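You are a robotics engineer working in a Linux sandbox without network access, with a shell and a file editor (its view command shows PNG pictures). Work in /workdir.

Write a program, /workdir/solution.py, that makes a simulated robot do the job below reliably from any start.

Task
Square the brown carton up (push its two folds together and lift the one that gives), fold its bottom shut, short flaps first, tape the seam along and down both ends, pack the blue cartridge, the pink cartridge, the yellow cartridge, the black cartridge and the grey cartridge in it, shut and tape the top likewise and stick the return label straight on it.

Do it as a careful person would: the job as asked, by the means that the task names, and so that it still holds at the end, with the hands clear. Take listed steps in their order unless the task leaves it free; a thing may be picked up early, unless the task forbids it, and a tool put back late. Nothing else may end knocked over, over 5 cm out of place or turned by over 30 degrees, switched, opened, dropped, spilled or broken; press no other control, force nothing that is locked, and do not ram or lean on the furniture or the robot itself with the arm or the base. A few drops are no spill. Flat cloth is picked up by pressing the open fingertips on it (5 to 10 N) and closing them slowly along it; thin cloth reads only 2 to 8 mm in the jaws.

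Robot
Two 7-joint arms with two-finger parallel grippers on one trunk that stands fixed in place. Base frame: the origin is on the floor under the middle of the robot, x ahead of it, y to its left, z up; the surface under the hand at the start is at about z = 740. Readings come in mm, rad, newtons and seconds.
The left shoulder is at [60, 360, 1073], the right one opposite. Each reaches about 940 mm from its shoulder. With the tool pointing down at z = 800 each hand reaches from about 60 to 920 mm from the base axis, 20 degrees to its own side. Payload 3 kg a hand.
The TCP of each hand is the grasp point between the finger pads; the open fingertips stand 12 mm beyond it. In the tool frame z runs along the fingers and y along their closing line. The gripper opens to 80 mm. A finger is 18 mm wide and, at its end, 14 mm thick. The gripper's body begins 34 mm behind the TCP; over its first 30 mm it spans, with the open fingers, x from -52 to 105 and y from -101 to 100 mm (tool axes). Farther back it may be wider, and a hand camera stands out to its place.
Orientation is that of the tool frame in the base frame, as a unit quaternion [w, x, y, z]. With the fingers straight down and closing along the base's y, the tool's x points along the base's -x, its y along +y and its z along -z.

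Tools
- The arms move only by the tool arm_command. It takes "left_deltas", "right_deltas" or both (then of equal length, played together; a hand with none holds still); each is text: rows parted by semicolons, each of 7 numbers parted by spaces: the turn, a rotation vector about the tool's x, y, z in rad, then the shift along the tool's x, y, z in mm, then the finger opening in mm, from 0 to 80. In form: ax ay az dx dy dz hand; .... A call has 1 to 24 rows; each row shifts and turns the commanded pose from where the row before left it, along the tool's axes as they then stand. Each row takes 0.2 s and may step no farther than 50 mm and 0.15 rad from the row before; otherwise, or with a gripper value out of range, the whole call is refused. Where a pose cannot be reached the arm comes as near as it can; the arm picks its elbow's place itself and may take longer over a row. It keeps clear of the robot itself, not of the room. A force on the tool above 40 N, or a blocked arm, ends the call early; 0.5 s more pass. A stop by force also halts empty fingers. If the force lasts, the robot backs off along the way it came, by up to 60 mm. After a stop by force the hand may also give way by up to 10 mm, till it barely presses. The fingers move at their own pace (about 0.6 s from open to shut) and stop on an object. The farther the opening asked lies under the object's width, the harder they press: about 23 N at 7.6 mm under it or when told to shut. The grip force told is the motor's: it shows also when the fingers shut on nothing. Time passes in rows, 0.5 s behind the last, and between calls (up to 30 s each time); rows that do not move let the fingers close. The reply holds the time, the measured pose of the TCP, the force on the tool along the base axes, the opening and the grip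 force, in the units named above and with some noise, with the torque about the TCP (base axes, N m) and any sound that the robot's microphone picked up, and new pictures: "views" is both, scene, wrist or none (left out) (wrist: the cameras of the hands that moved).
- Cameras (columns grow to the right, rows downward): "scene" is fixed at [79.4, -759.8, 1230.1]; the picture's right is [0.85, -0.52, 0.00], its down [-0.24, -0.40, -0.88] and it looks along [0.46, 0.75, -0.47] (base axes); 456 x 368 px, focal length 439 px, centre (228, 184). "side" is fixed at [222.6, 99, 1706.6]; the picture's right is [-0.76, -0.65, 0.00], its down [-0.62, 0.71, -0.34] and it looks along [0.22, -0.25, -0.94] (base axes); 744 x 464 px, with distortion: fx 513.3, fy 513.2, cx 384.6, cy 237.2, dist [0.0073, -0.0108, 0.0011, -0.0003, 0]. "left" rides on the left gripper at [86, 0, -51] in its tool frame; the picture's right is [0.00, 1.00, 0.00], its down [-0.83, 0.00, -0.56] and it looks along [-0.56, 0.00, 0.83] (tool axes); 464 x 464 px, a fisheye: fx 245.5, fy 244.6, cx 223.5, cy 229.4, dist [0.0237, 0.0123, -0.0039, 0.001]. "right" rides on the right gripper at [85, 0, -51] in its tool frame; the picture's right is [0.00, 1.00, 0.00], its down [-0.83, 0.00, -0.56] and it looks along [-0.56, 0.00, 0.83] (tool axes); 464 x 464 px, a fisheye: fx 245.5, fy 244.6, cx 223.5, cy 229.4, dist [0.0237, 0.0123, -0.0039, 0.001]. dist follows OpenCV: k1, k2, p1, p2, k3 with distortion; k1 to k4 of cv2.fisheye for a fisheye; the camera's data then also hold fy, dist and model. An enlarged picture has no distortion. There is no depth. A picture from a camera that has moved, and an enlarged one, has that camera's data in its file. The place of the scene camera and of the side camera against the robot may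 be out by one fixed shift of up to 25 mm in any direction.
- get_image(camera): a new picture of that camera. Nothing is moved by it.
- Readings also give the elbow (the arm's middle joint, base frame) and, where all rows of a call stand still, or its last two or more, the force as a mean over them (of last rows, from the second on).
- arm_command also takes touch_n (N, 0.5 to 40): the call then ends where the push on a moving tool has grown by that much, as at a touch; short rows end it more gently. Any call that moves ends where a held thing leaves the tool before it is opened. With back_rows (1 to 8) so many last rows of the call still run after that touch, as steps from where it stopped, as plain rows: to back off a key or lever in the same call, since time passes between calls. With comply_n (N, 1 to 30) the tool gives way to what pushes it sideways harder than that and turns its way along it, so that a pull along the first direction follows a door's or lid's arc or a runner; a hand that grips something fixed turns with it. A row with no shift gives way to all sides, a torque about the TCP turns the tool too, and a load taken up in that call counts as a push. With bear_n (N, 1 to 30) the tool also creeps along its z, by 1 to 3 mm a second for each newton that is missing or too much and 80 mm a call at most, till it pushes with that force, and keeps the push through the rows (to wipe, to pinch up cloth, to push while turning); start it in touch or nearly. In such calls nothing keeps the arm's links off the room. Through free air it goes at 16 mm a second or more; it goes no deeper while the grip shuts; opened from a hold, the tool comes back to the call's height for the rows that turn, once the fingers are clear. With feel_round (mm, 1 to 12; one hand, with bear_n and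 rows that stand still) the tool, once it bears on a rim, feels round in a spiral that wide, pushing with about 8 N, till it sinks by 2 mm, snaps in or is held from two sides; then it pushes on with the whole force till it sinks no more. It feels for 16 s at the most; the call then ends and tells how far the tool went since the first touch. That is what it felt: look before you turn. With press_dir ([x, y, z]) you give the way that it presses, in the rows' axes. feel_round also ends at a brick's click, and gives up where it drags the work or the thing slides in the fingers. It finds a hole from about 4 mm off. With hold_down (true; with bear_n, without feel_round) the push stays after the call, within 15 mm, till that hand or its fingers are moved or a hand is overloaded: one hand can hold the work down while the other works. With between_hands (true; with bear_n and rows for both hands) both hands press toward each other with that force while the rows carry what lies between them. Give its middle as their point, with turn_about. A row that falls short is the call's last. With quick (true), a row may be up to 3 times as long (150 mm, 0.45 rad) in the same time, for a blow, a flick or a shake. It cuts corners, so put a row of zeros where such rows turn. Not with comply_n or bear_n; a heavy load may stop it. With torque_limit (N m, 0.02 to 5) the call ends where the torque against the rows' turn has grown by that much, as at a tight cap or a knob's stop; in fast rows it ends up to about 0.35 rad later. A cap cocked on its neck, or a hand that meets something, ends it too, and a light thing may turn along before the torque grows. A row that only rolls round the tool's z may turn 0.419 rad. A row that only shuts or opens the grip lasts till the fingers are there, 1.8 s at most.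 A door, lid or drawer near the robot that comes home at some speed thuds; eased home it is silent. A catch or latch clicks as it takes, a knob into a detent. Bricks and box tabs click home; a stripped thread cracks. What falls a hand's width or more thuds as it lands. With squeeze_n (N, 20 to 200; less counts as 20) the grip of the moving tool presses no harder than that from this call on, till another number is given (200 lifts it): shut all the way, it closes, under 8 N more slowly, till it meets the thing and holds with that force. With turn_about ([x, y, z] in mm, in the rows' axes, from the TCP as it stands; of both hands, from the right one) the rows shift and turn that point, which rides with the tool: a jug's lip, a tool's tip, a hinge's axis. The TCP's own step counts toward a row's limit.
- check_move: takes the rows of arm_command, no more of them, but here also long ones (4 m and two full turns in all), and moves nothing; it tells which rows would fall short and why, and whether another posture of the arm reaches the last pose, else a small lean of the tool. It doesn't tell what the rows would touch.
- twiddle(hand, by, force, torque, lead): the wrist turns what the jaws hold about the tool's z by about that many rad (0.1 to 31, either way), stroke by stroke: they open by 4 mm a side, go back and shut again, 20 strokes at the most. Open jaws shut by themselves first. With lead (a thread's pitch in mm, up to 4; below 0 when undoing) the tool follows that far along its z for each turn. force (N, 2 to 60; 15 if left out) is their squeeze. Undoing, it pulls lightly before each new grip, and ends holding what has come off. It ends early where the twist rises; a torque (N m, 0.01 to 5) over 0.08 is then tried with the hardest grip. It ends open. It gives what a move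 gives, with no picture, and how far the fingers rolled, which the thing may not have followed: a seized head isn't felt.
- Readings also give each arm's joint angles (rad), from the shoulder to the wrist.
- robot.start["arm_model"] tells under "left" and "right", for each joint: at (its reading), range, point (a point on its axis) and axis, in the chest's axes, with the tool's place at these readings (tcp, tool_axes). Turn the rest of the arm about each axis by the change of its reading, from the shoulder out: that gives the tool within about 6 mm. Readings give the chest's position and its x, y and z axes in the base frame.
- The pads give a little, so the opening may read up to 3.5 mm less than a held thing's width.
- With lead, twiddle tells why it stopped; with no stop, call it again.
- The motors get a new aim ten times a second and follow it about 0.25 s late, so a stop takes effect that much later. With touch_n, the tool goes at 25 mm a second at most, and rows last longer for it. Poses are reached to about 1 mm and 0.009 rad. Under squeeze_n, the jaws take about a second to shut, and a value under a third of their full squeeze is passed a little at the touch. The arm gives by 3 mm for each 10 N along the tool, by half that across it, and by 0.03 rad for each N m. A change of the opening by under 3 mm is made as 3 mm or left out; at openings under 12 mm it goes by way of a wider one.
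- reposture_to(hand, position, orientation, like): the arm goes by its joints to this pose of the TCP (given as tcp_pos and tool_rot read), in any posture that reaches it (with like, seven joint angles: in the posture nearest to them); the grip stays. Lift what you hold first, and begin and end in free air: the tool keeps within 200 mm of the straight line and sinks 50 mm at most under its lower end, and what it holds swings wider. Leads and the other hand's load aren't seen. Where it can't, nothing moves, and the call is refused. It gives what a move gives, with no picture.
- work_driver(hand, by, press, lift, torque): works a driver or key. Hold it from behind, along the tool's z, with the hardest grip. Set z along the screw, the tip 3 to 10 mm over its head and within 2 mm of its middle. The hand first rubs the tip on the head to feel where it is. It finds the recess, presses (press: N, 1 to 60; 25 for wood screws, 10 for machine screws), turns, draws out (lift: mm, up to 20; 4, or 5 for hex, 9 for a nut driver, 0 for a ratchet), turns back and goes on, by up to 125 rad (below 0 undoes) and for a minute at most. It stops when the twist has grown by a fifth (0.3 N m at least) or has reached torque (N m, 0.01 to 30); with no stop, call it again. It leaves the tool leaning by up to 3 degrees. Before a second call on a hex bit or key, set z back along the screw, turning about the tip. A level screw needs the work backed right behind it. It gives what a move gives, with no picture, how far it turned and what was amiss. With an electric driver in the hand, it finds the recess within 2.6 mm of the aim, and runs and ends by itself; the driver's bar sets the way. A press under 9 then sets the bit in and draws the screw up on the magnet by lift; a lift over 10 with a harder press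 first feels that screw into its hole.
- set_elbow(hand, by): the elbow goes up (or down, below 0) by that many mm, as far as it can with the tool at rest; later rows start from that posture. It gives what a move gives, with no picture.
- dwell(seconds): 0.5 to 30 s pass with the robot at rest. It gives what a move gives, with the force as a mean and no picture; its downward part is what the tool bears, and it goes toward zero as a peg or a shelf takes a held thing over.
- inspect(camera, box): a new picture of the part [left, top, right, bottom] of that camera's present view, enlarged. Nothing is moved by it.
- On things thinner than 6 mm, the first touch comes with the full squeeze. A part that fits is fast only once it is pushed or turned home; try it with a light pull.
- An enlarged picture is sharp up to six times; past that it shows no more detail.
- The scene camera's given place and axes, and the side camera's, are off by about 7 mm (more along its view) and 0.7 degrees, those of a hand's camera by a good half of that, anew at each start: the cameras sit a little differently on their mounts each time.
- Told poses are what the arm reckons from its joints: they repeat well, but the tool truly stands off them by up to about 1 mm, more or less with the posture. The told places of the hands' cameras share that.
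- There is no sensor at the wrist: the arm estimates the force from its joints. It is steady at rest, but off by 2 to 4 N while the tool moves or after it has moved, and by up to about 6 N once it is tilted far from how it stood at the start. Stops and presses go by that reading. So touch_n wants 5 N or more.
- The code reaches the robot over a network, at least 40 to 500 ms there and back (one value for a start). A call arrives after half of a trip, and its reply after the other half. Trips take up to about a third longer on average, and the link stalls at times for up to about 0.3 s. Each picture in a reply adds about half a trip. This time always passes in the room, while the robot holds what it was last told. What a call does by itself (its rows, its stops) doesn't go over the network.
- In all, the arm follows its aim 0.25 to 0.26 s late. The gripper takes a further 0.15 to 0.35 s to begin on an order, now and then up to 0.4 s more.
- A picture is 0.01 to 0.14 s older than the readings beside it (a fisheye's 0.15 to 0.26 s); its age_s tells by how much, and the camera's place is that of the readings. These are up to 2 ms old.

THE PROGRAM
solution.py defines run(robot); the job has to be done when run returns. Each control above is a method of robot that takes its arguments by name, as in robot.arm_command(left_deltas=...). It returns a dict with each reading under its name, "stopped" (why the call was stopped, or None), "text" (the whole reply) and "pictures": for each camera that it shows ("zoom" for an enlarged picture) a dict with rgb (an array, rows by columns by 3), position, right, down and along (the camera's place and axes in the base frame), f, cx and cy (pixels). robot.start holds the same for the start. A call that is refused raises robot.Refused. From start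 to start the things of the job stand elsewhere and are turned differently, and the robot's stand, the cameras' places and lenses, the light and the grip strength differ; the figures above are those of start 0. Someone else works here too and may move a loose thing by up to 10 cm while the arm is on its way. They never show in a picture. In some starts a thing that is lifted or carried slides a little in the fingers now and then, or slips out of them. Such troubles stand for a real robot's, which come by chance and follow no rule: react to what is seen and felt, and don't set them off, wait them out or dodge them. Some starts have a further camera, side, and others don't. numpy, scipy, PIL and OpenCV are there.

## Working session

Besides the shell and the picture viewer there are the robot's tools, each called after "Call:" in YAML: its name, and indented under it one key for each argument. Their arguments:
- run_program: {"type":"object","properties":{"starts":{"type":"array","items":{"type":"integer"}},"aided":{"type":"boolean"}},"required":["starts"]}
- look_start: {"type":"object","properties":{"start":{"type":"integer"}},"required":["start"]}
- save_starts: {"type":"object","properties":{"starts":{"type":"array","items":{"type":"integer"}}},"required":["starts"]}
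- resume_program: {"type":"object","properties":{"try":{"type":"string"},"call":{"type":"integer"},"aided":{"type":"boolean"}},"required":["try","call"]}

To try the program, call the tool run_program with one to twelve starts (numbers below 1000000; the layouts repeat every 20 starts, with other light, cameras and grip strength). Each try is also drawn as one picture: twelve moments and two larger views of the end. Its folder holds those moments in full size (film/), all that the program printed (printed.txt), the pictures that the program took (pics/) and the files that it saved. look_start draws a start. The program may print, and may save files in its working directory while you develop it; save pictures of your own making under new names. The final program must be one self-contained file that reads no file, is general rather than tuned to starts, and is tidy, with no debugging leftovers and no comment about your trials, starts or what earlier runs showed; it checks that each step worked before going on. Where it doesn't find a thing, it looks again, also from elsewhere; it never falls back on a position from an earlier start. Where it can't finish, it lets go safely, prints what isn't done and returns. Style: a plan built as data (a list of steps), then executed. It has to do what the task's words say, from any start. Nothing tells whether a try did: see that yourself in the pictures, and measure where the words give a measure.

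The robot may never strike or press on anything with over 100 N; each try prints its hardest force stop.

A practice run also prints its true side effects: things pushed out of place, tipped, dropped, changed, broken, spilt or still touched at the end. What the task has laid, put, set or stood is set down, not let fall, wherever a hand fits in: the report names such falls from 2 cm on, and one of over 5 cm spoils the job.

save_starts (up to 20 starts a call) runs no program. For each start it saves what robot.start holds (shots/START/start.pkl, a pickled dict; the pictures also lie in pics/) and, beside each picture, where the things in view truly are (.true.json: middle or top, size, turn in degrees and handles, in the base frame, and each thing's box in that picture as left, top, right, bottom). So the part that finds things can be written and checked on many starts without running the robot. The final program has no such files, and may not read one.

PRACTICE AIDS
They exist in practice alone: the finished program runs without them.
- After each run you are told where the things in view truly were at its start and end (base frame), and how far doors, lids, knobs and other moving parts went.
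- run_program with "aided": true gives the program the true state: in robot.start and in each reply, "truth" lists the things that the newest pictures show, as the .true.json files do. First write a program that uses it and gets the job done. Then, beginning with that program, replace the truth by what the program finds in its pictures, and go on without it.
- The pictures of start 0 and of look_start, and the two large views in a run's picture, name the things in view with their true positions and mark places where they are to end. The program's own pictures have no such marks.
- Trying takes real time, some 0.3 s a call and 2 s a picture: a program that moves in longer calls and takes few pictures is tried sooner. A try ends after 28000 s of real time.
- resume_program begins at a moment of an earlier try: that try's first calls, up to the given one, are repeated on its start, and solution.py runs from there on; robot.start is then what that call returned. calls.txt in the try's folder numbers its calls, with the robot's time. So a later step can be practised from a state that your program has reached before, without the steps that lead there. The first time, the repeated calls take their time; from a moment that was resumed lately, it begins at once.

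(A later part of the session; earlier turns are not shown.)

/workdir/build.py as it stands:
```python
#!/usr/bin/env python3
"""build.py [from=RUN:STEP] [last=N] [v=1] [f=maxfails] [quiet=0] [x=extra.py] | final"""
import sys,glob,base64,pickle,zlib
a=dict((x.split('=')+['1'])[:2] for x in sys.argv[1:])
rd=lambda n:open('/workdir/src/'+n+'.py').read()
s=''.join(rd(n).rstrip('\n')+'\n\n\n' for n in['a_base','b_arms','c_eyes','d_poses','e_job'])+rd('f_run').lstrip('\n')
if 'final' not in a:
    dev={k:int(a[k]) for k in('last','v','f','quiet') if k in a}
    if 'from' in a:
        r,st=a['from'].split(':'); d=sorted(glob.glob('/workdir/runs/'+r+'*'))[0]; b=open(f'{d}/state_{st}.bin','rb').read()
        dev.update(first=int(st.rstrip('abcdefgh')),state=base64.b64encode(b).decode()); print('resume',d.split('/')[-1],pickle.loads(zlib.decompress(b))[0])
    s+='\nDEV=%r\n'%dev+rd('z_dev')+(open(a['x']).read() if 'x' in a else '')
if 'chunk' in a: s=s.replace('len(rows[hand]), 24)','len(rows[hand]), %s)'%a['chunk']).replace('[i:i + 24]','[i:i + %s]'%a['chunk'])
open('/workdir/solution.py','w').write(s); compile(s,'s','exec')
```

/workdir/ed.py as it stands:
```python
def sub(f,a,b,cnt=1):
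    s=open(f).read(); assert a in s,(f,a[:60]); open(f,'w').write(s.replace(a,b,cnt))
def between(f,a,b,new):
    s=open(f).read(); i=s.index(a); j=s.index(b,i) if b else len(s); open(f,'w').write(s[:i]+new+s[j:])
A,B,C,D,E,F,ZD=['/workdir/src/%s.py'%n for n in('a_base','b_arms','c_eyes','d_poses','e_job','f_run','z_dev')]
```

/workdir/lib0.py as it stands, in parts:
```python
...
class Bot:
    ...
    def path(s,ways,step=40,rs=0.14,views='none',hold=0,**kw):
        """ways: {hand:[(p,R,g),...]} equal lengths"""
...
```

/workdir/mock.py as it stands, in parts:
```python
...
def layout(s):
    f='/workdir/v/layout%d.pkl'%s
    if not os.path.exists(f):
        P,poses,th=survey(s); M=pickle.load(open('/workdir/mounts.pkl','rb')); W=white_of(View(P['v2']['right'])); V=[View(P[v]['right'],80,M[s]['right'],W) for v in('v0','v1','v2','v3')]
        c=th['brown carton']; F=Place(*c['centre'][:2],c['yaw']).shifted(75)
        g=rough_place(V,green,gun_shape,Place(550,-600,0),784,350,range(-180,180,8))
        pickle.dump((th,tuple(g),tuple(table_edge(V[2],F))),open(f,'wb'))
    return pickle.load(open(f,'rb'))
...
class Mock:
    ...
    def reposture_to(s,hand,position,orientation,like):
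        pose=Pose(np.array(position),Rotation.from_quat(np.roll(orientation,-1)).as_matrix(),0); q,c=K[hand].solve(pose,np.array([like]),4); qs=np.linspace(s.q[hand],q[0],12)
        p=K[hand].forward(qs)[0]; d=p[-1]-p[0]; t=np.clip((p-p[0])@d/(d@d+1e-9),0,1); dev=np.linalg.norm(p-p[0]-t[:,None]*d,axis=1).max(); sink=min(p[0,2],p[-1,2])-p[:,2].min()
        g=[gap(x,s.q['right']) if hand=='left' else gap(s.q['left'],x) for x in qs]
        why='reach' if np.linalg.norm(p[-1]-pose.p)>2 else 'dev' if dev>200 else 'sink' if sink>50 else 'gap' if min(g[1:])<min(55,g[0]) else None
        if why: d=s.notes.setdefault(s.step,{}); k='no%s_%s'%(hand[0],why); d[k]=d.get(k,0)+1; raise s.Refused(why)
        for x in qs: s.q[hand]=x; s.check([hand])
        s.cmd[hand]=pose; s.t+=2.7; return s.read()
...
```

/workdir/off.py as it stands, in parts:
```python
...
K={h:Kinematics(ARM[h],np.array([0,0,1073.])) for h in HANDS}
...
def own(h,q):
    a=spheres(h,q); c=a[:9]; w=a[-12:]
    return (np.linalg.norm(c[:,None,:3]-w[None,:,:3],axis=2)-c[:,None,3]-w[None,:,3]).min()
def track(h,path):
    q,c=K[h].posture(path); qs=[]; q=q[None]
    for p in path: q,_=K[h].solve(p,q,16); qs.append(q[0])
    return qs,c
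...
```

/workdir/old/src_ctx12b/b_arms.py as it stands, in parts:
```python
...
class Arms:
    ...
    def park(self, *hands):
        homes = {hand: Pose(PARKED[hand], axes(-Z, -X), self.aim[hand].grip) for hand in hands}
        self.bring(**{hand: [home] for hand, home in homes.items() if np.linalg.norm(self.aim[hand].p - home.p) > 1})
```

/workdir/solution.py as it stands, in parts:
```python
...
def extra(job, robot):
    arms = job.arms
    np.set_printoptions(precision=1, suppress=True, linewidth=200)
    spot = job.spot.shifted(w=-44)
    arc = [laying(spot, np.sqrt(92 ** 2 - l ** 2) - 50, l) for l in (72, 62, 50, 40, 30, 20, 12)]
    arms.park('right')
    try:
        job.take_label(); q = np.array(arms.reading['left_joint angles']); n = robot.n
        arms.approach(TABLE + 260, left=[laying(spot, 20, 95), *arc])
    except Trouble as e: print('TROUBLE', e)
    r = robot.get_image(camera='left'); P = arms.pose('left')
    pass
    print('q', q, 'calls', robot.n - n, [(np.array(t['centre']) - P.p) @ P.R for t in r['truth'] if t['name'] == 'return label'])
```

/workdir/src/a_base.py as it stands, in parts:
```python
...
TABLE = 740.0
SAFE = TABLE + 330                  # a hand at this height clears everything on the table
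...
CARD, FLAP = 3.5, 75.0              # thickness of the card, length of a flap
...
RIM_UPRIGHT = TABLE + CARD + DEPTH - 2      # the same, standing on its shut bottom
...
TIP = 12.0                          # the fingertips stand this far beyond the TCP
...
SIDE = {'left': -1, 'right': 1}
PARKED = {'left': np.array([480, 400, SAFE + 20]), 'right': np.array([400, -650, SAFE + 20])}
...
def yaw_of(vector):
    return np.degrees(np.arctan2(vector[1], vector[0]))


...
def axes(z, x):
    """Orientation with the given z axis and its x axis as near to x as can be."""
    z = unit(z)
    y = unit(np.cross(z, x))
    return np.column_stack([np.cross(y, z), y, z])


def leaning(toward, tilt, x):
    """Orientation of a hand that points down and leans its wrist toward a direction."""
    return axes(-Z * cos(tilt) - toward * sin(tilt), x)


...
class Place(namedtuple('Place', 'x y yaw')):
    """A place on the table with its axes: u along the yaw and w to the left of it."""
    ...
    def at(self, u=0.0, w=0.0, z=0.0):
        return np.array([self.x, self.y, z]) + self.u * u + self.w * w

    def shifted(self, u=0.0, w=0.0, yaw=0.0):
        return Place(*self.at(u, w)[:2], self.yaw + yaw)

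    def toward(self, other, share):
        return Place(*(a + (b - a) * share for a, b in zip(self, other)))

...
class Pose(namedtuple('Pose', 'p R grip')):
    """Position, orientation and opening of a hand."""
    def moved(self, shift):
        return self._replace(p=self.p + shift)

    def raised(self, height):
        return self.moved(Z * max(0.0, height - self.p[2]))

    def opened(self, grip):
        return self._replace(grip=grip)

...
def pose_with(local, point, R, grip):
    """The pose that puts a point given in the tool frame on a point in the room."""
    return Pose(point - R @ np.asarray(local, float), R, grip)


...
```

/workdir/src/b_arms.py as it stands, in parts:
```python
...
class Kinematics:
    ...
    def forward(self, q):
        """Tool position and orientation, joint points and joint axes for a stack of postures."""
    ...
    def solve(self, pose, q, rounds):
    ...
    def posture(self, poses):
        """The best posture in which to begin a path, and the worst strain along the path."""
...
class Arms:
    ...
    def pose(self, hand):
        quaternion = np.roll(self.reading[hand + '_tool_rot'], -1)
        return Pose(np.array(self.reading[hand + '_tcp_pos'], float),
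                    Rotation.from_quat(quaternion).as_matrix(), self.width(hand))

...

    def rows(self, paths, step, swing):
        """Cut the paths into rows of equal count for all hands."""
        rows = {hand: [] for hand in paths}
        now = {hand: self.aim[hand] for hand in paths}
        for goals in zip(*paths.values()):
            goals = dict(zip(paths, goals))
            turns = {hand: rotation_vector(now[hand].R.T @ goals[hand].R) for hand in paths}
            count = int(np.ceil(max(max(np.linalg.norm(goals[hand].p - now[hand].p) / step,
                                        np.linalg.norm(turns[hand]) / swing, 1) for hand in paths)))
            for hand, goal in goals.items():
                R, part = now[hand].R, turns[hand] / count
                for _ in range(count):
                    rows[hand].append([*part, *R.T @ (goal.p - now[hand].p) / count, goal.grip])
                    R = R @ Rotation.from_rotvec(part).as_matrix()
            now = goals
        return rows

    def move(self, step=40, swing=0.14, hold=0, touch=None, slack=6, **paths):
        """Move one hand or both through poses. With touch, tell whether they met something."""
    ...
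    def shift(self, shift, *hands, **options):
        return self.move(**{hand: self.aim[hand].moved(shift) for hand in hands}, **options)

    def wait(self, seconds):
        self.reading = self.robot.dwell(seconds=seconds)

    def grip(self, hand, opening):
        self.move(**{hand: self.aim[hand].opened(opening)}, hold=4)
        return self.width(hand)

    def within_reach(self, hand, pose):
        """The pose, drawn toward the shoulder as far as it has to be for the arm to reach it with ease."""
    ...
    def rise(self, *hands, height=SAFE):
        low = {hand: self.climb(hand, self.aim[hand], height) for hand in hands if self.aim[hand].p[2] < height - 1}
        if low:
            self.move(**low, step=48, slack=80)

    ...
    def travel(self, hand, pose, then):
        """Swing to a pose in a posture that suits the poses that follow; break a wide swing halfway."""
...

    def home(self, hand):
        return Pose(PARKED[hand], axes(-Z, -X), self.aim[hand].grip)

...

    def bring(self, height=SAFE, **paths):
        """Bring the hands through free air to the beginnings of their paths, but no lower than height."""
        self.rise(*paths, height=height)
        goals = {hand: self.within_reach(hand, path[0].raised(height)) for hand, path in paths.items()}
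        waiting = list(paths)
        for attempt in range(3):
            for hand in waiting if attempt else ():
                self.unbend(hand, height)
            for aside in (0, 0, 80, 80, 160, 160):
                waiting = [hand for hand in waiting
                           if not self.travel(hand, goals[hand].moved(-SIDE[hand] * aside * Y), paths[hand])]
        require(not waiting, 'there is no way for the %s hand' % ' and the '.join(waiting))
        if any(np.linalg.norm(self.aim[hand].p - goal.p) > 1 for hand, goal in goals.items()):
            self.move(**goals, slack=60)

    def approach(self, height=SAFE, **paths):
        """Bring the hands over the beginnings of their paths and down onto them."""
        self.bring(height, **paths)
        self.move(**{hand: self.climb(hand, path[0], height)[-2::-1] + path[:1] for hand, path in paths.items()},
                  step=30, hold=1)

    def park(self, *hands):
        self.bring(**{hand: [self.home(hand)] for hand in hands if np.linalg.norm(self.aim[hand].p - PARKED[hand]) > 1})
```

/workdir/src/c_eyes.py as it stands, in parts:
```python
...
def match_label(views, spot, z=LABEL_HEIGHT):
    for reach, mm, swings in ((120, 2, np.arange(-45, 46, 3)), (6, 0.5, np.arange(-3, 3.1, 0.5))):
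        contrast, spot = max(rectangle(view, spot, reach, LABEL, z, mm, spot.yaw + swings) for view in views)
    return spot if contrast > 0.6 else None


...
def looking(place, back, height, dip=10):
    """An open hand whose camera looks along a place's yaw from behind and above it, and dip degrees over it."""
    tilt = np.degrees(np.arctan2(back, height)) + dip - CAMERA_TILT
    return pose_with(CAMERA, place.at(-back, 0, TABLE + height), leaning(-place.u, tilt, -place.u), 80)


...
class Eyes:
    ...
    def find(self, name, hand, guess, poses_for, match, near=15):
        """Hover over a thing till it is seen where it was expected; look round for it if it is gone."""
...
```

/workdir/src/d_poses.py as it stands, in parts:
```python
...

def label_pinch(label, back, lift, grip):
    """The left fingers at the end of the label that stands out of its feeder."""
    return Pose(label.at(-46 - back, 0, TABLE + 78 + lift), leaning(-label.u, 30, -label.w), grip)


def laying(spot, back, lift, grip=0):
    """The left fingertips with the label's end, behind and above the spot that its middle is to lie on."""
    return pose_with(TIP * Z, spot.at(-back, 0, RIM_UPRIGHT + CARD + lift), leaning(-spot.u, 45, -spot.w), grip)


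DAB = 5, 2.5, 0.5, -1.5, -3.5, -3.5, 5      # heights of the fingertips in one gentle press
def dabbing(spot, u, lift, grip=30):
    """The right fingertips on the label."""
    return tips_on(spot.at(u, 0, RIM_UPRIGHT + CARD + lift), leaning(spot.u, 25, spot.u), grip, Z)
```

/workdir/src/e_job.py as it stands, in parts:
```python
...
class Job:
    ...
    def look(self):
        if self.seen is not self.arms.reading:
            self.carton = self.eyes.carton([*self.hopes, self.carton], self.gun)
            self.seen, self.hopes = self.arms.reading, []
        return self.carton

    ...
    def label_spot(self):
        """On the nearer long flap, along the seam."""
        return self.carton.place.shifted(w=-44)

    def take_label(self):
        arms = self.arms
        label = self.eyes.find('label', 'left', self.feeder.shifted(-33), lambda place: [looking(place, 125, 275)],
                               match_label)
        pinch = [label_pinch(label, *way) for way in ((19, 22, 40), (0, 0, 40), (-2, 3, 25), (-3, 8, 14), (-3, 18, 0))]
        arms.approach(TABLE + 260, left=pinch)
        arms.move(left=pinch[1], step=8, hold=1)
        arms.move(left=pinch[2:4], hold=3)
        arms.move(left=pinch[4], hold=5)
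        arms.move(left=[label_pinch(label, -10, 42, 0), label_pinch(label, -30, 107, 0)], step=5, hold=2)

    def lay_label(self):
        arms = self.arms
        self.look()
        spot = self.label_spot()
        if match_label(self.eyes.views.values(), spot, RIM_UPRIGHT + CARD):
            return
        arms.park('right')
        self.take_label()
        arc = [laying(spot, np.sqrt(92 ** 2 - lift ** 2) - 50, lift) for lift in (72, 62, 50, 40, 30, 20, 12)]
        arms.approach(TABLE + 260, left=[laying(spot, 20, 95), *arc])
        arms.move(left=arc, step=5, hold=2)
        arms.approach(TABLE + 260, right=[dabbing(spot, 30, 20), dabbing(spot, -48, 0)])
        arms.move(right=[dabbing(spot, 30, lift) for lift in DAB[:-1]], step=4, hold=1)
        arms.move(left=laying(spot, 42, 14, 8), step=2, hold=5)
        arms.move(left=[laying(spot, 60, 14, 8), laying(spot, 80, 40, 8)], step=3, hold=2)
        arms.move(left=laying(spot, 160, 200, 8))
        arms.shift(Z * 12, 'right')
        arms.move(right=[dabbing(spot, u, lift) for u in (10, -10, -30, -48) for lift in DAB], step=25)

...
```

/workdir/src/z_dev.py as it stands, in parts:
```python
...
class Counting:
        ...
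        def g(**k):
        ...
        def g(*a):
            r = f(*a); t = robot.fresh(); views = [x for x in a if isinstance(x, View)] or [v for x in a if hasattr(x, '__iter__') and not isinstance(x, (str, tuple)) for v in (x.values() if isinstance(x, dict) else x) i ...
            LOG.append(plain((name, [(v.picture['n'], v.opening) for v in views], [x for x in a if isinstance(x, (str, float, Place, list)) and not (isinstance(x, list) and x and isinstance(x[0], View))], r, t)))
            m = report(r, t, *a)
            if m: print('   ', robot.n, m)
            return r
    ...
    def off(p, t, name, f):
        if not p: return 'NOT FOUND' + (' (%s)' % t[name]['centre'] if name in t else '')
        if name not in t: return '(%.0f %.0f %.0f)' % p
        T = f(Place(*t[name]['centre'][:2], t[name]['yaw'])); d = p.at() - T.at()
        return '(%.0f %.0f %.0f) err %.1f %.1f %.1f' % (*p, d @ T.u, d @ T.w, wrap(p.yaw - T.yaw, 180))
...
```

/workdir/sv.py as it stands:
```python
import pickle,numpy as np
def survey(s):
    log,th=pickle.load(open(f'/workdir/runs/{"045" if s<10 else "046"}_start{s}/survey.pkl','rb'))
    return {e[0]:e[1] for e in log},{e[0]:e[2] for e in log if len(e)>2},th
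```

Call:
run_program:
  starts: [45]
  aided: true

```text
start 45: the program ran to its end; ended at 88 s after 70 calls; force stops 0; side effects: return label is still touched; picture: runs/101_start45/film.png
truly, at the start (base frame, mm): brown carton middle [534.0, -313.0, 742.0], turned -93.0 degrees; blue cartridge middle [394.0, -69.0, 764.0], turned -87.0 degrees; brown carton inside top [489.0, -310.0, 818.0], turned -93.0 degrees; pink cartridge middle [450.0, -69.0, 764.0], turned -92.0 degrees; yellow cartridge middle [506.0, -68.0, 764.0], turned -88.0 degrees; black cartridge middle [562.0, -67.0, 764.0], turned -86.0 degrees; grey cartridge middle [618.0, -66.0, 764.0], turned -91.0 degrees; return label middle [452.0, 93.0, 815.0], turned -101.0 degrees; label feeder middle [485.0, 87.0, 777.0], turned -101.0 degrees; brown carton left wall middle [536.0, -278.0, 748.0], turned to 2.0 degrees (shut 90.0, open 0.0); brown carton left bottom flap middle [451.0, -273.0, 748.0], turned to 0.0 degrees (shut 90.0, open 0.0); cartridge tray middle [506.0, -68.0, 747.0], turned -89.0 degrees; brown carton front bottom flap middle [445.0, -308.0, 742.0], turned to 0.0 degrees (shut 90.0, open 0.0); brown carton left top flap middle [620.0, -283.0, 748.0], turned to 0.0 degrees (shut 90.0, open 0.0); brown carton front top flap middle [622.0, -318.0, 742.0], turned to 0.0 degrees (shut 90.0, open 0.0); brown carton back wall middle [525.0, -463.0, 751.0], turned to 178.0 degrees (shut 90.0, open 0.0)
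truly, at the end (base frame, mm): blue cartridge middle [394.0, -69.0, 764.0], turned -87.0 degrees; brown carton inside top [489.0, -310.0, 818.0], turned -93.0 degrees; pink cartridge middle [450.0, -69.0, 764.0], turned -92.0 degrees; yellow cartridge middle [506.0, -68.0, 764.0], turned -88.0 degrees; black cartridge middle [562.0, -67.0, 764.0], turned -86.0 degrees; grey cartridge middle [618.0, -66.0, 764.0], turned -91.0 degrees; return label middle [542.0, 138.0, 1010.0], turned -101.0 degrees; label feeder middle [485.0, 87.0, 777.0], turned -101.0 degrees; green tape gun middle [510.0, -695.0, 769.0], turned -27.0 degrees; cartridge tray middle [506.0, -68.0, 747.0], turned -89.0 degrees; brown carton right bottom flap middle [438.0, -493.0, 744.0], turned to -0.0 degrees (shut 90.0, open 0.0); brown carton back bottom flap middle [436.0, -457.0, 751.0], turned to 0.0 degrees (shut 90.0, open 0.0); brown carton right wall middle [523.0, -498.0, 744.0], turned to 2.0 degrees (shut 90.0, open 0.0); brown carton back wall middle [525.0, -463.0, 751.0], turned to 178.0 degrees (shut 90.0, open 0.0); brown carton right top flap middle [608.0, -503.0, 744.0], turned to -0.0 degrees (shut 90.0, open 0.0); brown carton back top flap middle [614.0, -468.0, 751.0], turned to 0.0 degrees (shut 90.0, open 0.0)
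truly, parts that move: brown carton left wall turns from 90 (shut) to 0 (open) degrees: 2 at the start, 2 to 2 on the way, 2 at the end; brown carton left bottom flap turns from 90 (shut) to 0 (open) degrees: 0 at the start, 0 to 0 on the way, 0 at the end; brown carton front bottom flap turns from 90 (shut) to 0 (open) degrees: 0 at the start, 0 to 0 on the way, 0 at the end; brown carton left top flap turns from 90 (shut) to 0 (open) degrees: 0 at the start, 0 to 0 on the way, 0 at the end; brown carton front top flap turns from 90 (shut) to 0 (open) degrees: 0 at the start, 0 to 0 on the way, 0 at the end; brown carton back wall turns from 90 (shut) to 0 (open) degrees: 178 at the start, 178 to 178 on the way, 178 at the end; brown carton back bottom flap turns from 90 (shut) to 0 (open) degrees: 0 at the start, 0 to 0 on the way, 0 at the end; brown carton back top flap turns from 90 (shut) to 0 (open) degrees: 0 at the start, 0 to 0 on the way, 0 at the end
way there; nothing moved
   refused 34 reposture_to left [ 539. -159. 1087.] it found no way there; nothing moved
   refused 34 reposture_to left [ 406. -321. 1000.] it found no way there; nothing moved
   refused 34 reposture_to left [ 539. -159. 1087.] it found no way there; nothing moved
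   refused 34 reposture_to left [ 406. -321. 1000.] it found no way there; nothing moved
   refused 34 reposture_to left [ 544. -108. 1077.] it found no way there; nothing moved
   refused 34 reposture_to left [ 406. -241. 1000.] it found no way there; nothing moved
   refused 34 reposture_to left [ 544. -108. 1077.] it found no way there; nothing moved
   refused 34 reposture_to left [ 406. -241. 1000.] it found no way there; nothing moved
   refused 34 reposture_to left [ 547.  -59. 1067.] it found no way there; nothing moved
   refused 34 reposture_to left [ 406. -161. 1000.] it found no way there; nothing moved
   refused 34 reposture_to left [ 547.  -59. 1067.] it found no way there; nothing moved
   refused 34 reposture_to left [ 406. -161. 1000.] it found no way there; nothing moved
   35 l [ 520  144 1055] F[0 0 0] g0.3/26  
   refused 35 reposture_to left [ 612.  262. 1107.] it found no way there; nothing moved
   refused 35 reposture_to left [ 480.  400. 1090.] it found no way there; nothing moved
   refused 35 reposture_to left [ 543. -157. 1093.] it found no way there; nothing moved
   refused 35 reposture_to left [ 406. -321. 1000.] it found no way there; nothing moved
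   refused 35 reposture_to left [ 543. -157. 1093.] it found no way there; nothing moved
   refused 35 reposture_to left [ 406. -321. 1000.] it found no way there; nothing moved
   refused 35 reposture_to left [ 547. -106. 1082.] it found no way there; nothing moved
   refused 35 reposture_to left [ 406. -241. 1000.] it found no way there; nothing moved
   refused 35 reposture_to left [ 547. -106. 1082.] it found no way there; nothing moved
   refused 35 reposture_to left [ 406. -241. 1000.] it found no way there; nothing moved
   refused 35 reposture_to left [ 551.  -56. 1072.] it found no way there; nothing moved
   refused 35 reposture_to left [ 406. -161. 1000.] it found no way there; nothing moved
   refused 35 reposture_to left [ 551.  -56. 1072.] it found no way there; nothing moved
   refused 35 reposture_to left [ 406. -161. 1000.] it found no way there; nothing moved
TROUBLE there is no way for the left hand
q [ 1.9  0.5 -1.5  2.4 -2.2 -0.3 -2. ] calls 4 [array([ 1.3,  3.6, 50.8])]
```

```bash
cd /workdir; cat > xr1.py <<'E'
def extra(job, robot):
    arms = job.arms
    np.set_printoptions(precision=2, suppress=True, linewidth=200)
    spot = job.spot.shifted(w=-44)
    arc = [laying(spot, np.sqrt(92 ** 2 - l ** 2) - 50, l) for l in (72, 62, 50, 40, 30, 20, 12)]
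    arms.park('right'); job.take_label(); arms.rise('left', height=1000)
    print(' ' * 1500)
    Q = lambda: np.array(arms.reading['left_joint angles'])
    q0, p0 = Q(), arms.aim['left']; print(q0); K = arms.kinematics['left']
    goal = laying(spot, 20, 95).raised(1000); post = K.posture([goal, *arc])[0]
    def rp(pose, like=None):
        k = {} if like is None else dict(like=like.tolist())
        try: arms.reading = robot._r.reposture_to(hand='left', position=pose.p.tolist(), orientation=np.roll(Rotation.from_matrix(pose.R).as_quat(), 1).tolist(), **k)
        except robot.Refused as e: return str(e)[:20]
        arms.aim['left'] = pose.opened(arms.aim['left'].grip); return Q()
    print('nolike', rp(goal), 'back', rp(p0, q0))
    for name, q in (('a', [0.7, 0.2, -0.2, 2.5, -1.2, 0.3, -3.1]), ('b', [1.67, -0.56, -1.07, 2.65, -1.33, 0.67, -3.3]), ('c', [0.7, 0.2, -0.2, 2.5, 1.9, -0.3, 0])):
        print('same pose', name, rp(p0, np.array(q))); r = rp(goal, post); print('   then', r, 'back', rp(p0, q0))
    arms.grip('left', 30); arms.wait(2); print('open', Q(), rp(goal, post))
E
./build.py last=0 v=0 quiet=0 x=xr1.py
```

```text
(no output)
```

Call:
run_program:
  starts: [45]
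  aided: true

```text
start 45: the program ran to its end; ended at 95 s after 47 calls; force stops 0; side effects: return label is still touched; picture: runs/102_start45/film.png
truly, at the start (base frame, mm): brown carton middle [534.0, -313.0, 742.0], turned -93.0 degrees; blue cartridge middle [394.0, -69.0, 764.0], turned -87.0 degrees; brown carton inside top [489.0, -310.0, 818.0], turned -93.0 degrees; pink cartridge middle [450.0, -69.0, 764.0], turned -92.0 degrees; yellow cartridge middle [506.0, -68.0, 764.0], turned -88.0 degrees; black cartridge middle [562.0, -67.0, 764.0], turned -86.0 degrees; grey cartridge middle [618.0, -66.0, 764.0], turned -91.0 degrees; return label middle [452.0, 93.0, 815.0], turned -101.0 degrees; label feeder middle [485.0, 87.0, 777.0], turned -101.0 degrees; brown carton left wall middle [536.0, -278.0, 748.0], turned to 2.0 degrees (shut 90.0, open 0.0); brown carton left bottom flap middle [451.0, -273.0, 748.0], turned to 0.0 degrees (shut 90.0, open 0.0); cartridge tray middle [506.0, -68.0, 747.0], turned -89.0 degrees; brown carton front bottom flap middle [445.0, -308.0, 742.0], turned to 0.0 degrees (shut 90.0, open 0.0); brown carton left top flap middle [620.0, -283.0, 748.0], turned to 0.0 degrees (shut 90.0, open 0.0); brown carton front top flap middle [622.0, -318.0, 742.0], turned to 0.0 degrees (shut 90.0, open 0.0); brown carton back wall middle [525.0, -463.0, 751.0], turned to 178.0 degrees (shut 90.0, open 0.0)
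truly, at the end (base frame, mm): brown carton middle [534.0, -313.0, 742.0], turned -93.0 degrees; blue cartridge middle [394.0, -69.0, 764.0], turned -87.0 degrees; brown carton inside top [489.0, -310.0, 818.0], turned -93.0 degrees; pink cartridge middle [450.0, -69.0, 764.0], turned -92.0 degrees; yellow cartridge middle [506.0, -68.0, 764.0], turned -88.0 degrees; black cartridge middle [562.0, -67.0, 764.0], turned -86.0 degrees; grey cartridge middle [618.0, -66.0, 764.0], turned -91.0 degrees; return label middle [413.0, -342.0, 943.0], turned -127.0 degrees; brown carton left bottom flap middle [451.0, -273.0, 748.0], turned to 0.0 degrees (shut 90.0, open 0.0); brown carton front bottom flap middle [445.0, -308.0, 742.0], turned to 0.0 degrees (shut 90.0, open 0.0); brown carton back bottom flap middle [436.0, -457.0, 751.0], turned to 0.0 degrees (shut 90.0, open 0.0); brown carton left wall middle [536.0, -278.0, 748.0], turned to 2.0 degrees (shut 90.0, open 0.0); brown carton right bottom flap middle [438.0, -493.0, 744.0], turned to -0.0 degrees (shut 90.0, open 0.0); brown carton back wall middle [525.0, -463.0, 751.0], turned to 178.0 degrees (shut 90.0, open 0.0); brown carton right wall middle [523.0, -498.0, 744.0], turned to 2.0 degrees (shut 90.0, open 0.0); brown carton left top flap middle [620.0, -283.0, 748.0], turned to 0.0 degrees (shut 90.0, open 0.0)
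truly, parts that move: brown carton left wall turns from 90 (shut) to 0 (open) degrees: 2 at the start, 2 to 2 on the way, 2 at the end; brown carton left bottom flap turns from 90 (shut) to 0 (open) degrees: 0 at the start, 0 to 0 on the way, 0 at the end; brown carton front bottom flap turns from 90 (shut) to 0 (open) degrees: 0 at the start, 0 to 0 on the way, 0 at the end; brown carton left top flap turns from 90 (shut) to 0 (open) degrees: 0 at the start, 0 to 0 on the way, 0 at the end; brown carton front top flap turns from 90 (shut) to 0 (open) degrees: 0 at the start, 0 to 0 on the way, 0 at the end; brown carton back wall turns from 90 (shut) to 0 (open) degrees: 178 at the start, 178 to 178 on the way, 178 at the end; brown carton back bottom flap turns from 90 (shut) to 0 (open) degrees: 0 at the start, 0 to 0 on the way, 0 at the end; brown carton back top flap turns from 90 (shut) to 0 (open) degrees: 0 at the start, 0 to 0 on the way, 0 at the end
#0 survey @0 t0
    21 gun (425 -668 -28)
    25 label (452 94 -11) err 0.1 0.8 0.0
                                                                                                                                                                                                                                                                                                                                                                                                                                                                                                                                                                                                                                                                                                                                                                                                                                                                                                                                                                                                                                                                                                                                                                                                                                                                                                                                                                                          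                                                                                                                                                                  
[ 2.14  0.59 -1.76  2.29 -2.29 -0.58 -1.9 ]
nolike it found no way ther back [ 2.14  0.59 -1.75  2.29 -2.29 -0.57 -1.9 ]
same pose a it found no way ther
   then it found no way ther back [ 2.14  0.59 -1.75  2.29 -2.29 -0.57 -1.9 ]
same pose b it found no way ther
   then it found no way ther back [ 2.14  0.59 -1.75  2.29 -2.29 -0.57 -1.9 ]
same pose c it found no way ther
   then it found no way ther back [ 2.14  0.59 -1.75  2.29 -2.29 -0.57 -1.9 ]
open [ 2.14  0.59 -1.75  2.29 -2.29 -0.57 -1.9 ] [ 1.02  0.58 -0.02  1.57  1.01  0.78 -0.08]
```

```bash
cd /workdir; cat > lr3.py <<'E'
from off import *
G=np.array([1.02,0.58,-0.02,1.57,1.01,0.78,-0.08])
def show(n,a,b):
    Q=np.linspace(a,b,21); p,R,pts,_=K['left'].forward(Q); g=R[:,2,:]
    ang=lambda u,v:np.degrees(np.arccos(np.clip((u*v).sum(-1),-1,1)))
    lab=p+R@np.array([0,0,100.]); d=p[-1]-p[0]; t=np.clip((p-p[0])@d/(d@d),0,1)
    print(n,'tilt from start %.0f end %.0f either %.0f'%(ang(g,g[0]).max(),ang(g,g[-1]).max(),np.minimum(ang(g,g[0]),ang(g,g[-1])).max()),'sink %.0f labsink %.0f dev %.0f'%(min(p[0,2],p[-1,2])-p[:,2].min(),min(lab[0,2],lab[-1,2])-lab[:,2].min(),np.linalg.norm(p-p[0]-t[:,None]*d,axis=1).max()),'labz %.0f'%lab[:,2].min(),'own',min(round(own('left',q)) for q in Q))
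s=np.array([2.14,0.59,-1.76,2.29,-2.29,-0.58,-1.9]); m=np.array([1.85,0.6,-1.32,2.1,-1.45,-0.26,-1.45])
show('NO stuck',s,G); show('ok .25',s,m); show('NO .5',m,(s+G)/2); show('NO .25-1',m,G); show('NO home',s,np.array([-0.089,-0.4,-0.005,2.438,-0.002,1.1,-0.096]))
for q in([-0.2,-0.4,1.1,2.9,1.6,0,.7],[-0.5,-0.6,1.3,3,1.6,.1,.9],[1.7,-.8,-1.6,2.6,-1.7,.7,-3.4],[1.1,.1,-.8,2.5,-1,.1,-3.4],[1.9,-.3,-1.6,2.6,-1.5,.4,-3.1],[1.7,-.4,-1.3,2.7,-1.6,.5,-3]): show('ok',np.array(q),G)
E
python3 lr3.py
```

```text
NO stuck tilt from start 74 end 88 either 74 sink 43 labsink 50 dev 150 labz 864 own 268
ok .25 tilt from start 48 end 48 either 25 sink 2 labsink 0 dev 6 labz 914 own 268
NO .5 tilt from start 49 end 49 either 26 sink 0 labsink 0 dev 6 labz 945 own 341
NO .25-1 tilt from start 74 end 88 either 73 sink 43 labsink 64 dev 86 labz 864 own 341
NO home tilt from start 60 end 42 either 42 sink 40 labsink 31 dev 175 labz 883 own 251
ok tilt from start 23 end 20 either 20 sink 0 labsink 0 dev 58 labz 852 own 120
ok tilt from start 28 end 22 either 22 sink 0 labsink 0 dev 87 labz 843 own 88
ok tilt from start 49 end 68 either 49 sink 0 labsink 0 dev 237 labz 822 own 215
ok tilt from start 51 end 65 either 51 sink 0 labsink 0 dev 92 labz 854 own 243
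ok tilt from start 50 end 67 either 50 sink 0 labsink 0 dev 167 labz 825 own 215
ok tilt from start 49 end 63 either 49 sink 0 labsink 0 dev 147 labz 839 own 184
```

```bash
cd /workdir; cat > lr2.py <<'E'
from off import *
from mock import layout
ang=lambda u,v:np.degrees(np.arccos(np.clip((u*v).sum(-1),-1,1)))
for n in range(20):
    th,g,e=layout(n); l=th['return label']; label=Place(*l['centre'][:2],l['yaw']+90)
    yl=min(th[c+' cartridge']['centre'][1] for c in('blue','pink','yellow','black','grey'))-58
    sp=(max(e[0]+135,435),yl-240); spot=Place(*sp,0.6*yaw_of(sp)-90).shifted(w=-44)
    pin=[label_pinch(label,b,z,0) for b,z in((19,182),(19,22),(0,0),(-30,107),(-30,182))]
    carry=[label_pinch(label.toward(spot,s),-30,182,0) for s in(.33,.66,1)]
    q,c=track('left',pin+carry); q2,c2=track('left',[laying(spot,20,150),laying(spot,42,12)])
    g=K['left'].forward(np.linspace(q[4],q2[0],15))[1][:,2,:]
    print(n,'(%d %d %d)'%label,'%.2f'%c,q[2].round(1),q[4].round(1),'tilt %.0f'%ang(g,g[0]).max(),'own',min(round(own('left',x)) for x in q),'elbow',K['left'].forward(q[2][None])[2][0,3].round())
E
python3 lr2.py
```

```text
0 (496 255 -25) 0.78 [ 0.7  0.2 -0.4  2.6  2.5  0.2 -1. ] [ 0.1 -0.4  0.3  2.8  0.8  0.2  0.7] tilt 15 own 115 elbow [ 189.  289. 1364.]
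1 (462 137 12) 0.93 [-0.8 -1.2  2.   2.6  1.7  0.5  1.5] [-0.7 -1.2  1.4  2.6  1.2  0.8  1.6] tilt 28 own 174 elbow [ -84.   84. 1171.]
2 (484 176 8) 0.92 [-1.  -1.1  2.   2.6  1.9  0.5  1.1] [-0.8 -1.1  1.4  2.7  1.3  0.8  1.4] tilt 26 own 157 elbow [ -52.   71. 1176.]
3 (646 187 6) 85.22 [ 0.8  0.6 -0.2  2.   2.1 -0.2  0.1] [ 0.2  0.4  0.4  1.7  2.5 -0.6 -0.5] tilt 28 own 351 elbow [ 256.  199. 1279.]
4 (536 235 -6) 85.90 [ 0.3  0.4  0.1  2.8  0.3 -0.5  1.5] [-0.4  0.   0.8  2.2  2.7 -0.4 -0.9] tilt 27 own 122 elbow [ 240.  295. 1338.]
5 (452 94 -11) 0.89 [-0.9 -1.   2.   2.6  2.1  0.5  0.8] [-0.6 -1.   1.4  2.7  1.3  0.6  1.2] tilt 29 own 153 elbow [ -70.   92. 1207.]
6 (557 213 -24) 1.32 [ 0.   0.4  0.2  2.7 -0.1 -0.5  1.4] [-2.1  0.2  2.3  2.7 -0.4  0.1  1.7] tilt 15 own 139 elbow [ 257.  341. 1333.]
7 (565 171 3) 1.70 [ 0.9  0.5 -0.2  2.5  0.8 -0.4  1.5] [ 2.1  0.6 -1.6  2.5  1.   0.4  1.4] tilt 15 own 205 elbow [ 212.  210. 1320.]
8 (408 146 -4) 104.27 [-0.9 -0.7  2.1  2.7  2.3  0.2  0.6] [ 0.5 -0.1  0.4  2.5  2.5 -0.5 -0.2] tilt 23 own 97 elbow [ -30.  124. 1280.]
9 (482 180 9) 0.93 [-1.  -1.1  2.   2.6  1.9  0.5  1.2] [-0.7 -1.1  1.4  2.7  1.3  0.8  1.4] tilt 25 own 155 elbow [ -53.   71. 1176.]
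10 (404 202 -10) 138.42 [-0.9 -0.8  1.9  2.8  2.4  0.4  0.3] [ 0.8 -0.3 -0.1  2.6  2.4 -0.5 -0.4] tilt 22 own 121 elbow [ -43.  125. 1275.]
11 (458 146 -5) 0.95 [-1.  -0.9  2.   2.6  2.1  0.4  0.7] [-0.5 -0.8  1.3  2.7  1.1  0.5  1.3] tilt 23 own 135 elbow [ -30.   94. 1239.]
12 (470 183 11) 0.98 [-0.9 -1.1  2.   2.6  1.9  0.5  1.2] [-0.7 -1.1  1.4  2.7  1.2  0.7  1.5] tilt 26 own 147 elbow [ -65.   77. 1177.]
13 (417 284 6) 79.64 [-1.  -0.8  2.   2.8  2.4  0.4  0.4] [ 0.5 -0.3  0.   2.6  2.4 -0.5 -0.3] tilt 19 own 82 elbow [  -4.  109. 1272.]
14 (570 178 19) 0.81 [-1.2 -1.2  2.   2.4  1.7  0.5  1.5] [-1.1 -1.2  1.5  2.4  1.2  0.8  1.6] tilt 29 own 241 elbow [  30.   47. 1160.]
15 (408 129 8) 1.30 [-0.7 -1.1  2.   2.7  1.8  0.4  1.5] [-0.4 -1.2  1.3  2.8  1.2  0.8  1.7] tilt 27 own 136 elbow [-125.  119. 1192.]
16 (620 195 -9) 0.47 [ 0.4  0.5 -0.   2.5  0.3 -0.4  1.5] [ 1.8  0.2 -1.4  2.5  0.3  0.2  1.5] tilt 15 own 212 elbow [ 260.  276. 1318.]
17 (532 188 0) 0.97 [ 0.7  0.4 -0.1  2.7  0.7 -0.5  1.5] [ 2.2  0.9 -1.7  2.6  1.3  0.6  1.1] tilt 20 own 152 elbow [ 218.  239. 1332.]
18 (513 210 16) 0.86 [-1.1 -1.2  2.   2.6  1.9  0.5  1.3] [-0.9 -1.1  1.4  2.6  1.3  0.8  1.5] tilt 25 own 177 elbow [ -15.   58. 1171.]
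19 (422 231 -5) 110.17 [-1.  -0.8  1.9  2.8  2.4  0.4  0.3] [ 0.8 -0.3 -0.1  2.6  2.4 -0.5 -0.4] tilt 20 own 82 elbow [ -16.  115. 1275.]
```

```bash
cd /workdir; python3 - <<'E'
from ed import *
between(B,'    def home(self, hand):','    def approach(','''    def bring(self, height=SAFE, **paths):
        """Bring the hands through free air to the beginnings of their paths, but no lower than height."""
        self.rise(*paths, height=height)
        goals = {hand: self.within_reach(hand, path[0].raised(height)) for hand, path in paths.items()}
        waiting = list(paths)
        for aside in (0, 0, 80, 80, 160, 160):
            waiting = [hand for hand in waiting
                       if not self.travel(hand, goals[hand].moved(-SIDE[hand] * aside * Y), paths[hand])]
        if any(np.linalg.norm(self.aim[hand].p - goal.p) > 1 for hand, goal in goals.items()):
            self.move(**goals, slack=20 if waiting else 60)

''')
sub(B,'''        self.bring(**{hand: [self.home(hand)] for hand in hands if np.linalg.norm(self.aim[hand].p - PARKED[hand]) > 1})''','''        homes = {hand: Pose(PARKED[hand], axes(-Z, -X), self.aim[hand].grip) for hand in hands}
        self.bring(**{hand: [home] for hand, home in homes.items() if np.linalg.norm(self.aim[hand].p - home.p) > 1})''')
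sub(B,'''    def rows(self, paths''','''    def carrying_strain(self, hand, taking, putting):
        """The strain along two paths, plus how far the wrist has to unwind on its way from one to the other."""
        (first, strain), (second, more) = (self.kinematics[hand].posture(path) for path in (taking, putting))
        return strain + more + abs((second - first)[[4, 6]].sum())

    def rows(self, paths''')
between(D,'def label_pinch(','DAB =','''def label_pinch(label, side, back, lift, grip):
    """The left fingers at the end of the label that stands out of its feeder, with the camera on one side."""
    return Pose(label.at(-46 - back, 0, TABLE + 78 + lift), leaning(-label.u, 30, side * label.w), grip)


def taking_label(label, side):
    """The way on which the lower finger gets under the label's end, bends it up, and the hand peels it off."""
    stations = (19, 22, 40), (0, 0, 40), (-2, 3, 25), (-3, 8, 14), (-3, 18, 0), (-10, 42, 0), (-30, 107, 0)
    return [label_pinch(label, side, *station) for station in stations]


def laying(spot, side, back, lift, grip=0):
    """The left fingertips with the label's end, behind and above the spot that its middle is to lie on."""
    return pose_with(TIP * Z, spot.at(-back, 0, RIM_UPRIGHT + CARD + lift), leaning(-spot.u, 45, side * spot.w), grip)


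def laying_label(spot, side):
    """The way on which the label's free end meets the carton, and the rest is swung down about it."""
    arc = [laying(spot, side, np.sqrt(92 ** 2 - lift ** 2) - 50, lift) for lift in (72, 62, 50, 40, 30, 20, 12)]
    return [laying(spot, side, 20, 95), *arc]


''')
between(E,'    def take_label(self):','        arms.shift(Z * 12','''    def take_label(self, spot):
        """Peel the label off its feeder. Returns the side that the hand's camera is on."""
        arms = self.arms
        label = self.eyes.find('label', 'left', self.feeder.shifted(-33), lambda place: [looking(place, 125, 275)],
                               match_label)
        side = min((-1, 1), key=lambda side: arms.carrying_strain(
            'left', [taking_label(label, side)[0].raised(TABLE + 260), *taking_label(label, side)],
            laying_label(spot, side)))
        way = taking_label(label, side)
        arms.approach(TABLE + 260, left=way)
        arms.move(left=way[1], step=8, hold=1)
        arms.move(left=way[2:4], hold=3)
        arms.move(left=way[4], hold=5)
        arms.move(left=way[5:], step=5, hold=2)
        return side

    def lay_label(self):
        arms = self.arms
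        self.look()
        spot = self.label_spot()
        if match_label(self.eyes.views.values(), spot, RIM_UPRIGHT + CARD):
            return
        arms.park('right')
        side = self.take_label(spot)
        way = laying_label(spot, side)
        arms.approach(TABLE + 260, left=way)
        arms.move(left=way[1:], step=5, hold=2)
        arms.approach(TABLE + 260, right=[dabbing(spot, 30, 20), dabbing(spot, -48, 0)])
        arms.move(right=[dabbing(spot, 30, lift) for lift in DAB[:-1]], step=4, hold=1)
        arms.move(left=laying(spot, side, 42, 14, 8), step=2, hold=5)
        arms.move(left=[laying(spot, side, 60, 14, 8), laying(spot, side, 80, 40, 8)], step=3, hold=2)
        arms.move(left=laying(spot, side, 160, 200, 8))
''')
E
cat > lr2.py <<'E'
from off import *
from mock import layout
ang=lambda u,v:np.degrees(np.arccos(np.clip((u*v).sum(-1),-1,1)))
rng=np.random.default_rng(0)
for n in range(20):
    th,g,e=layout(n); l=th['return label']; label=Place(*l['centre'][:2],l['yaw']+90)
    yl=min(th[c+' cartridge']['centre'][1] for c in('blue','pink','yellow','black','grey'))-58
    sp=(max(e[0]+135,435),yl-240); spot=Place(*sp,0.6*yaw_of(sp)-90).shifted(w=-44); o=[]
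    for side in(-1,1):
        w=taking_label(label,side); q,c=track('left',[w[0].raised(1000),*w]); q2,c2=track('left',laying_label(spot,side))
        qq=K['left'].solve(w[-1].raised(1000),q[-1][None],16)[0][0]
        g=K['left'].forward(np.linspace(qq,q2[0],15))[1][:,2,:]
        o.append((c+c2+abs((q[0]-q2[0])[[4,6]].sum()),side,c,c2,q[2].round(1),ang(g,g[0]).max()))
    o.sort(key=lambda x:x[0]); print(n,'(%d %d %d)'%label,'%.1f side %d %.2f %.2f %s tilt %.0f'%o[0],'| %.1f'%o[1][0])
E
python3 lr2.py
```

```text
0 (496 255 -25) 1.6 side -1 0.78 0.00 [ 0.7  0.2 -0.4  2.6  2.5  0.2 -1. ] tilt 15 | 8.8
1 (462 137 12) 2.1 side 1 0.34 0.14 [ 0.7  0.2 -0.1  2.6 -1.7  0.3  0.9] tilt 16 | 5.3
2 (484 176 8) 2.1 side 1 0.45 0.17 [ 0.6  0.2 -0.2  2.6 -2.   0.3  0.9] tilt 16 | 5.7
3 (646 187 6) 1.5 side 1 0.00 0.13 [ 0.3  0.5 -0.   2.2 -1.7  0.1  0.4] tilt 15 | 8.4
4 (536 235 -6) 1.6 side 1 0.50 0.19 [-0.4  0.3  0.5  2.5 -2.4  0.2  0.8] tilt 15 | 7.2
5 (452 94 -11) 1.8 side 1 0.48 0.11 [ 0.7  0.2 -0.2  2.5 -2.2  0.2  1. ] tilt 15 | 6.4
6 (557 213 -24) 1.7 side -1 1.05 0.00 [ 0.   0.4  0.2  2.7 -0.1 -0.5  1.4] tilt 16 | 2.2
7 (565 171 3) 1.6 side 1 0.14 0.15 [ 0.3  0.4 -0.   2.4 -1.9  0.2  0.7] tilt 15 | 5.9
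8 (408 146 -4) 2.3 side 1 0.91 0.16 [ 0.9  0.1 -0.3  2.7 -2.2  0.3  1.1] tilt 18 | 6.3
9 (482 180 9) 2.1 side 1 0.46 0.19 [ 0.6  0.2 -0.2  2.6 -2.   0.3  0.9] tilt 17 | 5.7
10 (404 202 -10) 2.5 side -1 1.31 0.00 [-0.9 -0.8  1.9  2.8  2.4  0.4  0.3] tilt 19 | 22.2
11 (458 146 -5) 2.0 side 1 0.63 0.15 [ 0.7  0.2 -0.2  2.6 -2.3  0.2  1.1] tilt 15 | 6.4
12 (470 183 11) 2.2 side 1 0.51 0.17 [ 0.6  0.2 -0.2  2.6 -1.9  0.3  0.9] tilt 17 | 5.7
13 (417 284 6) 2.7 side -1 1.37 0.00 [-1.  -0.8  2.   2.8  2.4  0.4  0.4] tilt 16 | 31.7
14 (570 178 19) 1.9 side 1 0.04 0.17 [ 0.4  0.3 -0.   2.4 -1.6  0.3  0.6] tilt 15 | 5.1
15 (408 129 8) 2.4 side 1 0.58 0.15 [ 0.8  0.1 -0.2  2.7 -1.8  0.3  1. ] tilt 19 | 5.5
16 (620 195 -9) 1.4 side -1 0.47 0.00 [ 0.4  0.5 -0.   2.5  0.3 -0.4  1.5] tilt 15 | 1.7
17 (532 188 0) 1.7 side 1 0.34 0.16 [ 0.4  0.3 -0.1  2.4 -2.2  0.2  0.9] tilt 15 | 6.4
18 (513 210 16) 2.1 side 1 0.33 0.20 [ 0.4  0.2 -0.1  2.5 -1.8  0.3  0.8] tilt 16 | 5.5
19 (422 231 -5) 2.5 side -1 1.27 0.00 [-1.  -0.8  1.9  2.8  2.4  0.4  0.3] tilt 18 | 17.9
```

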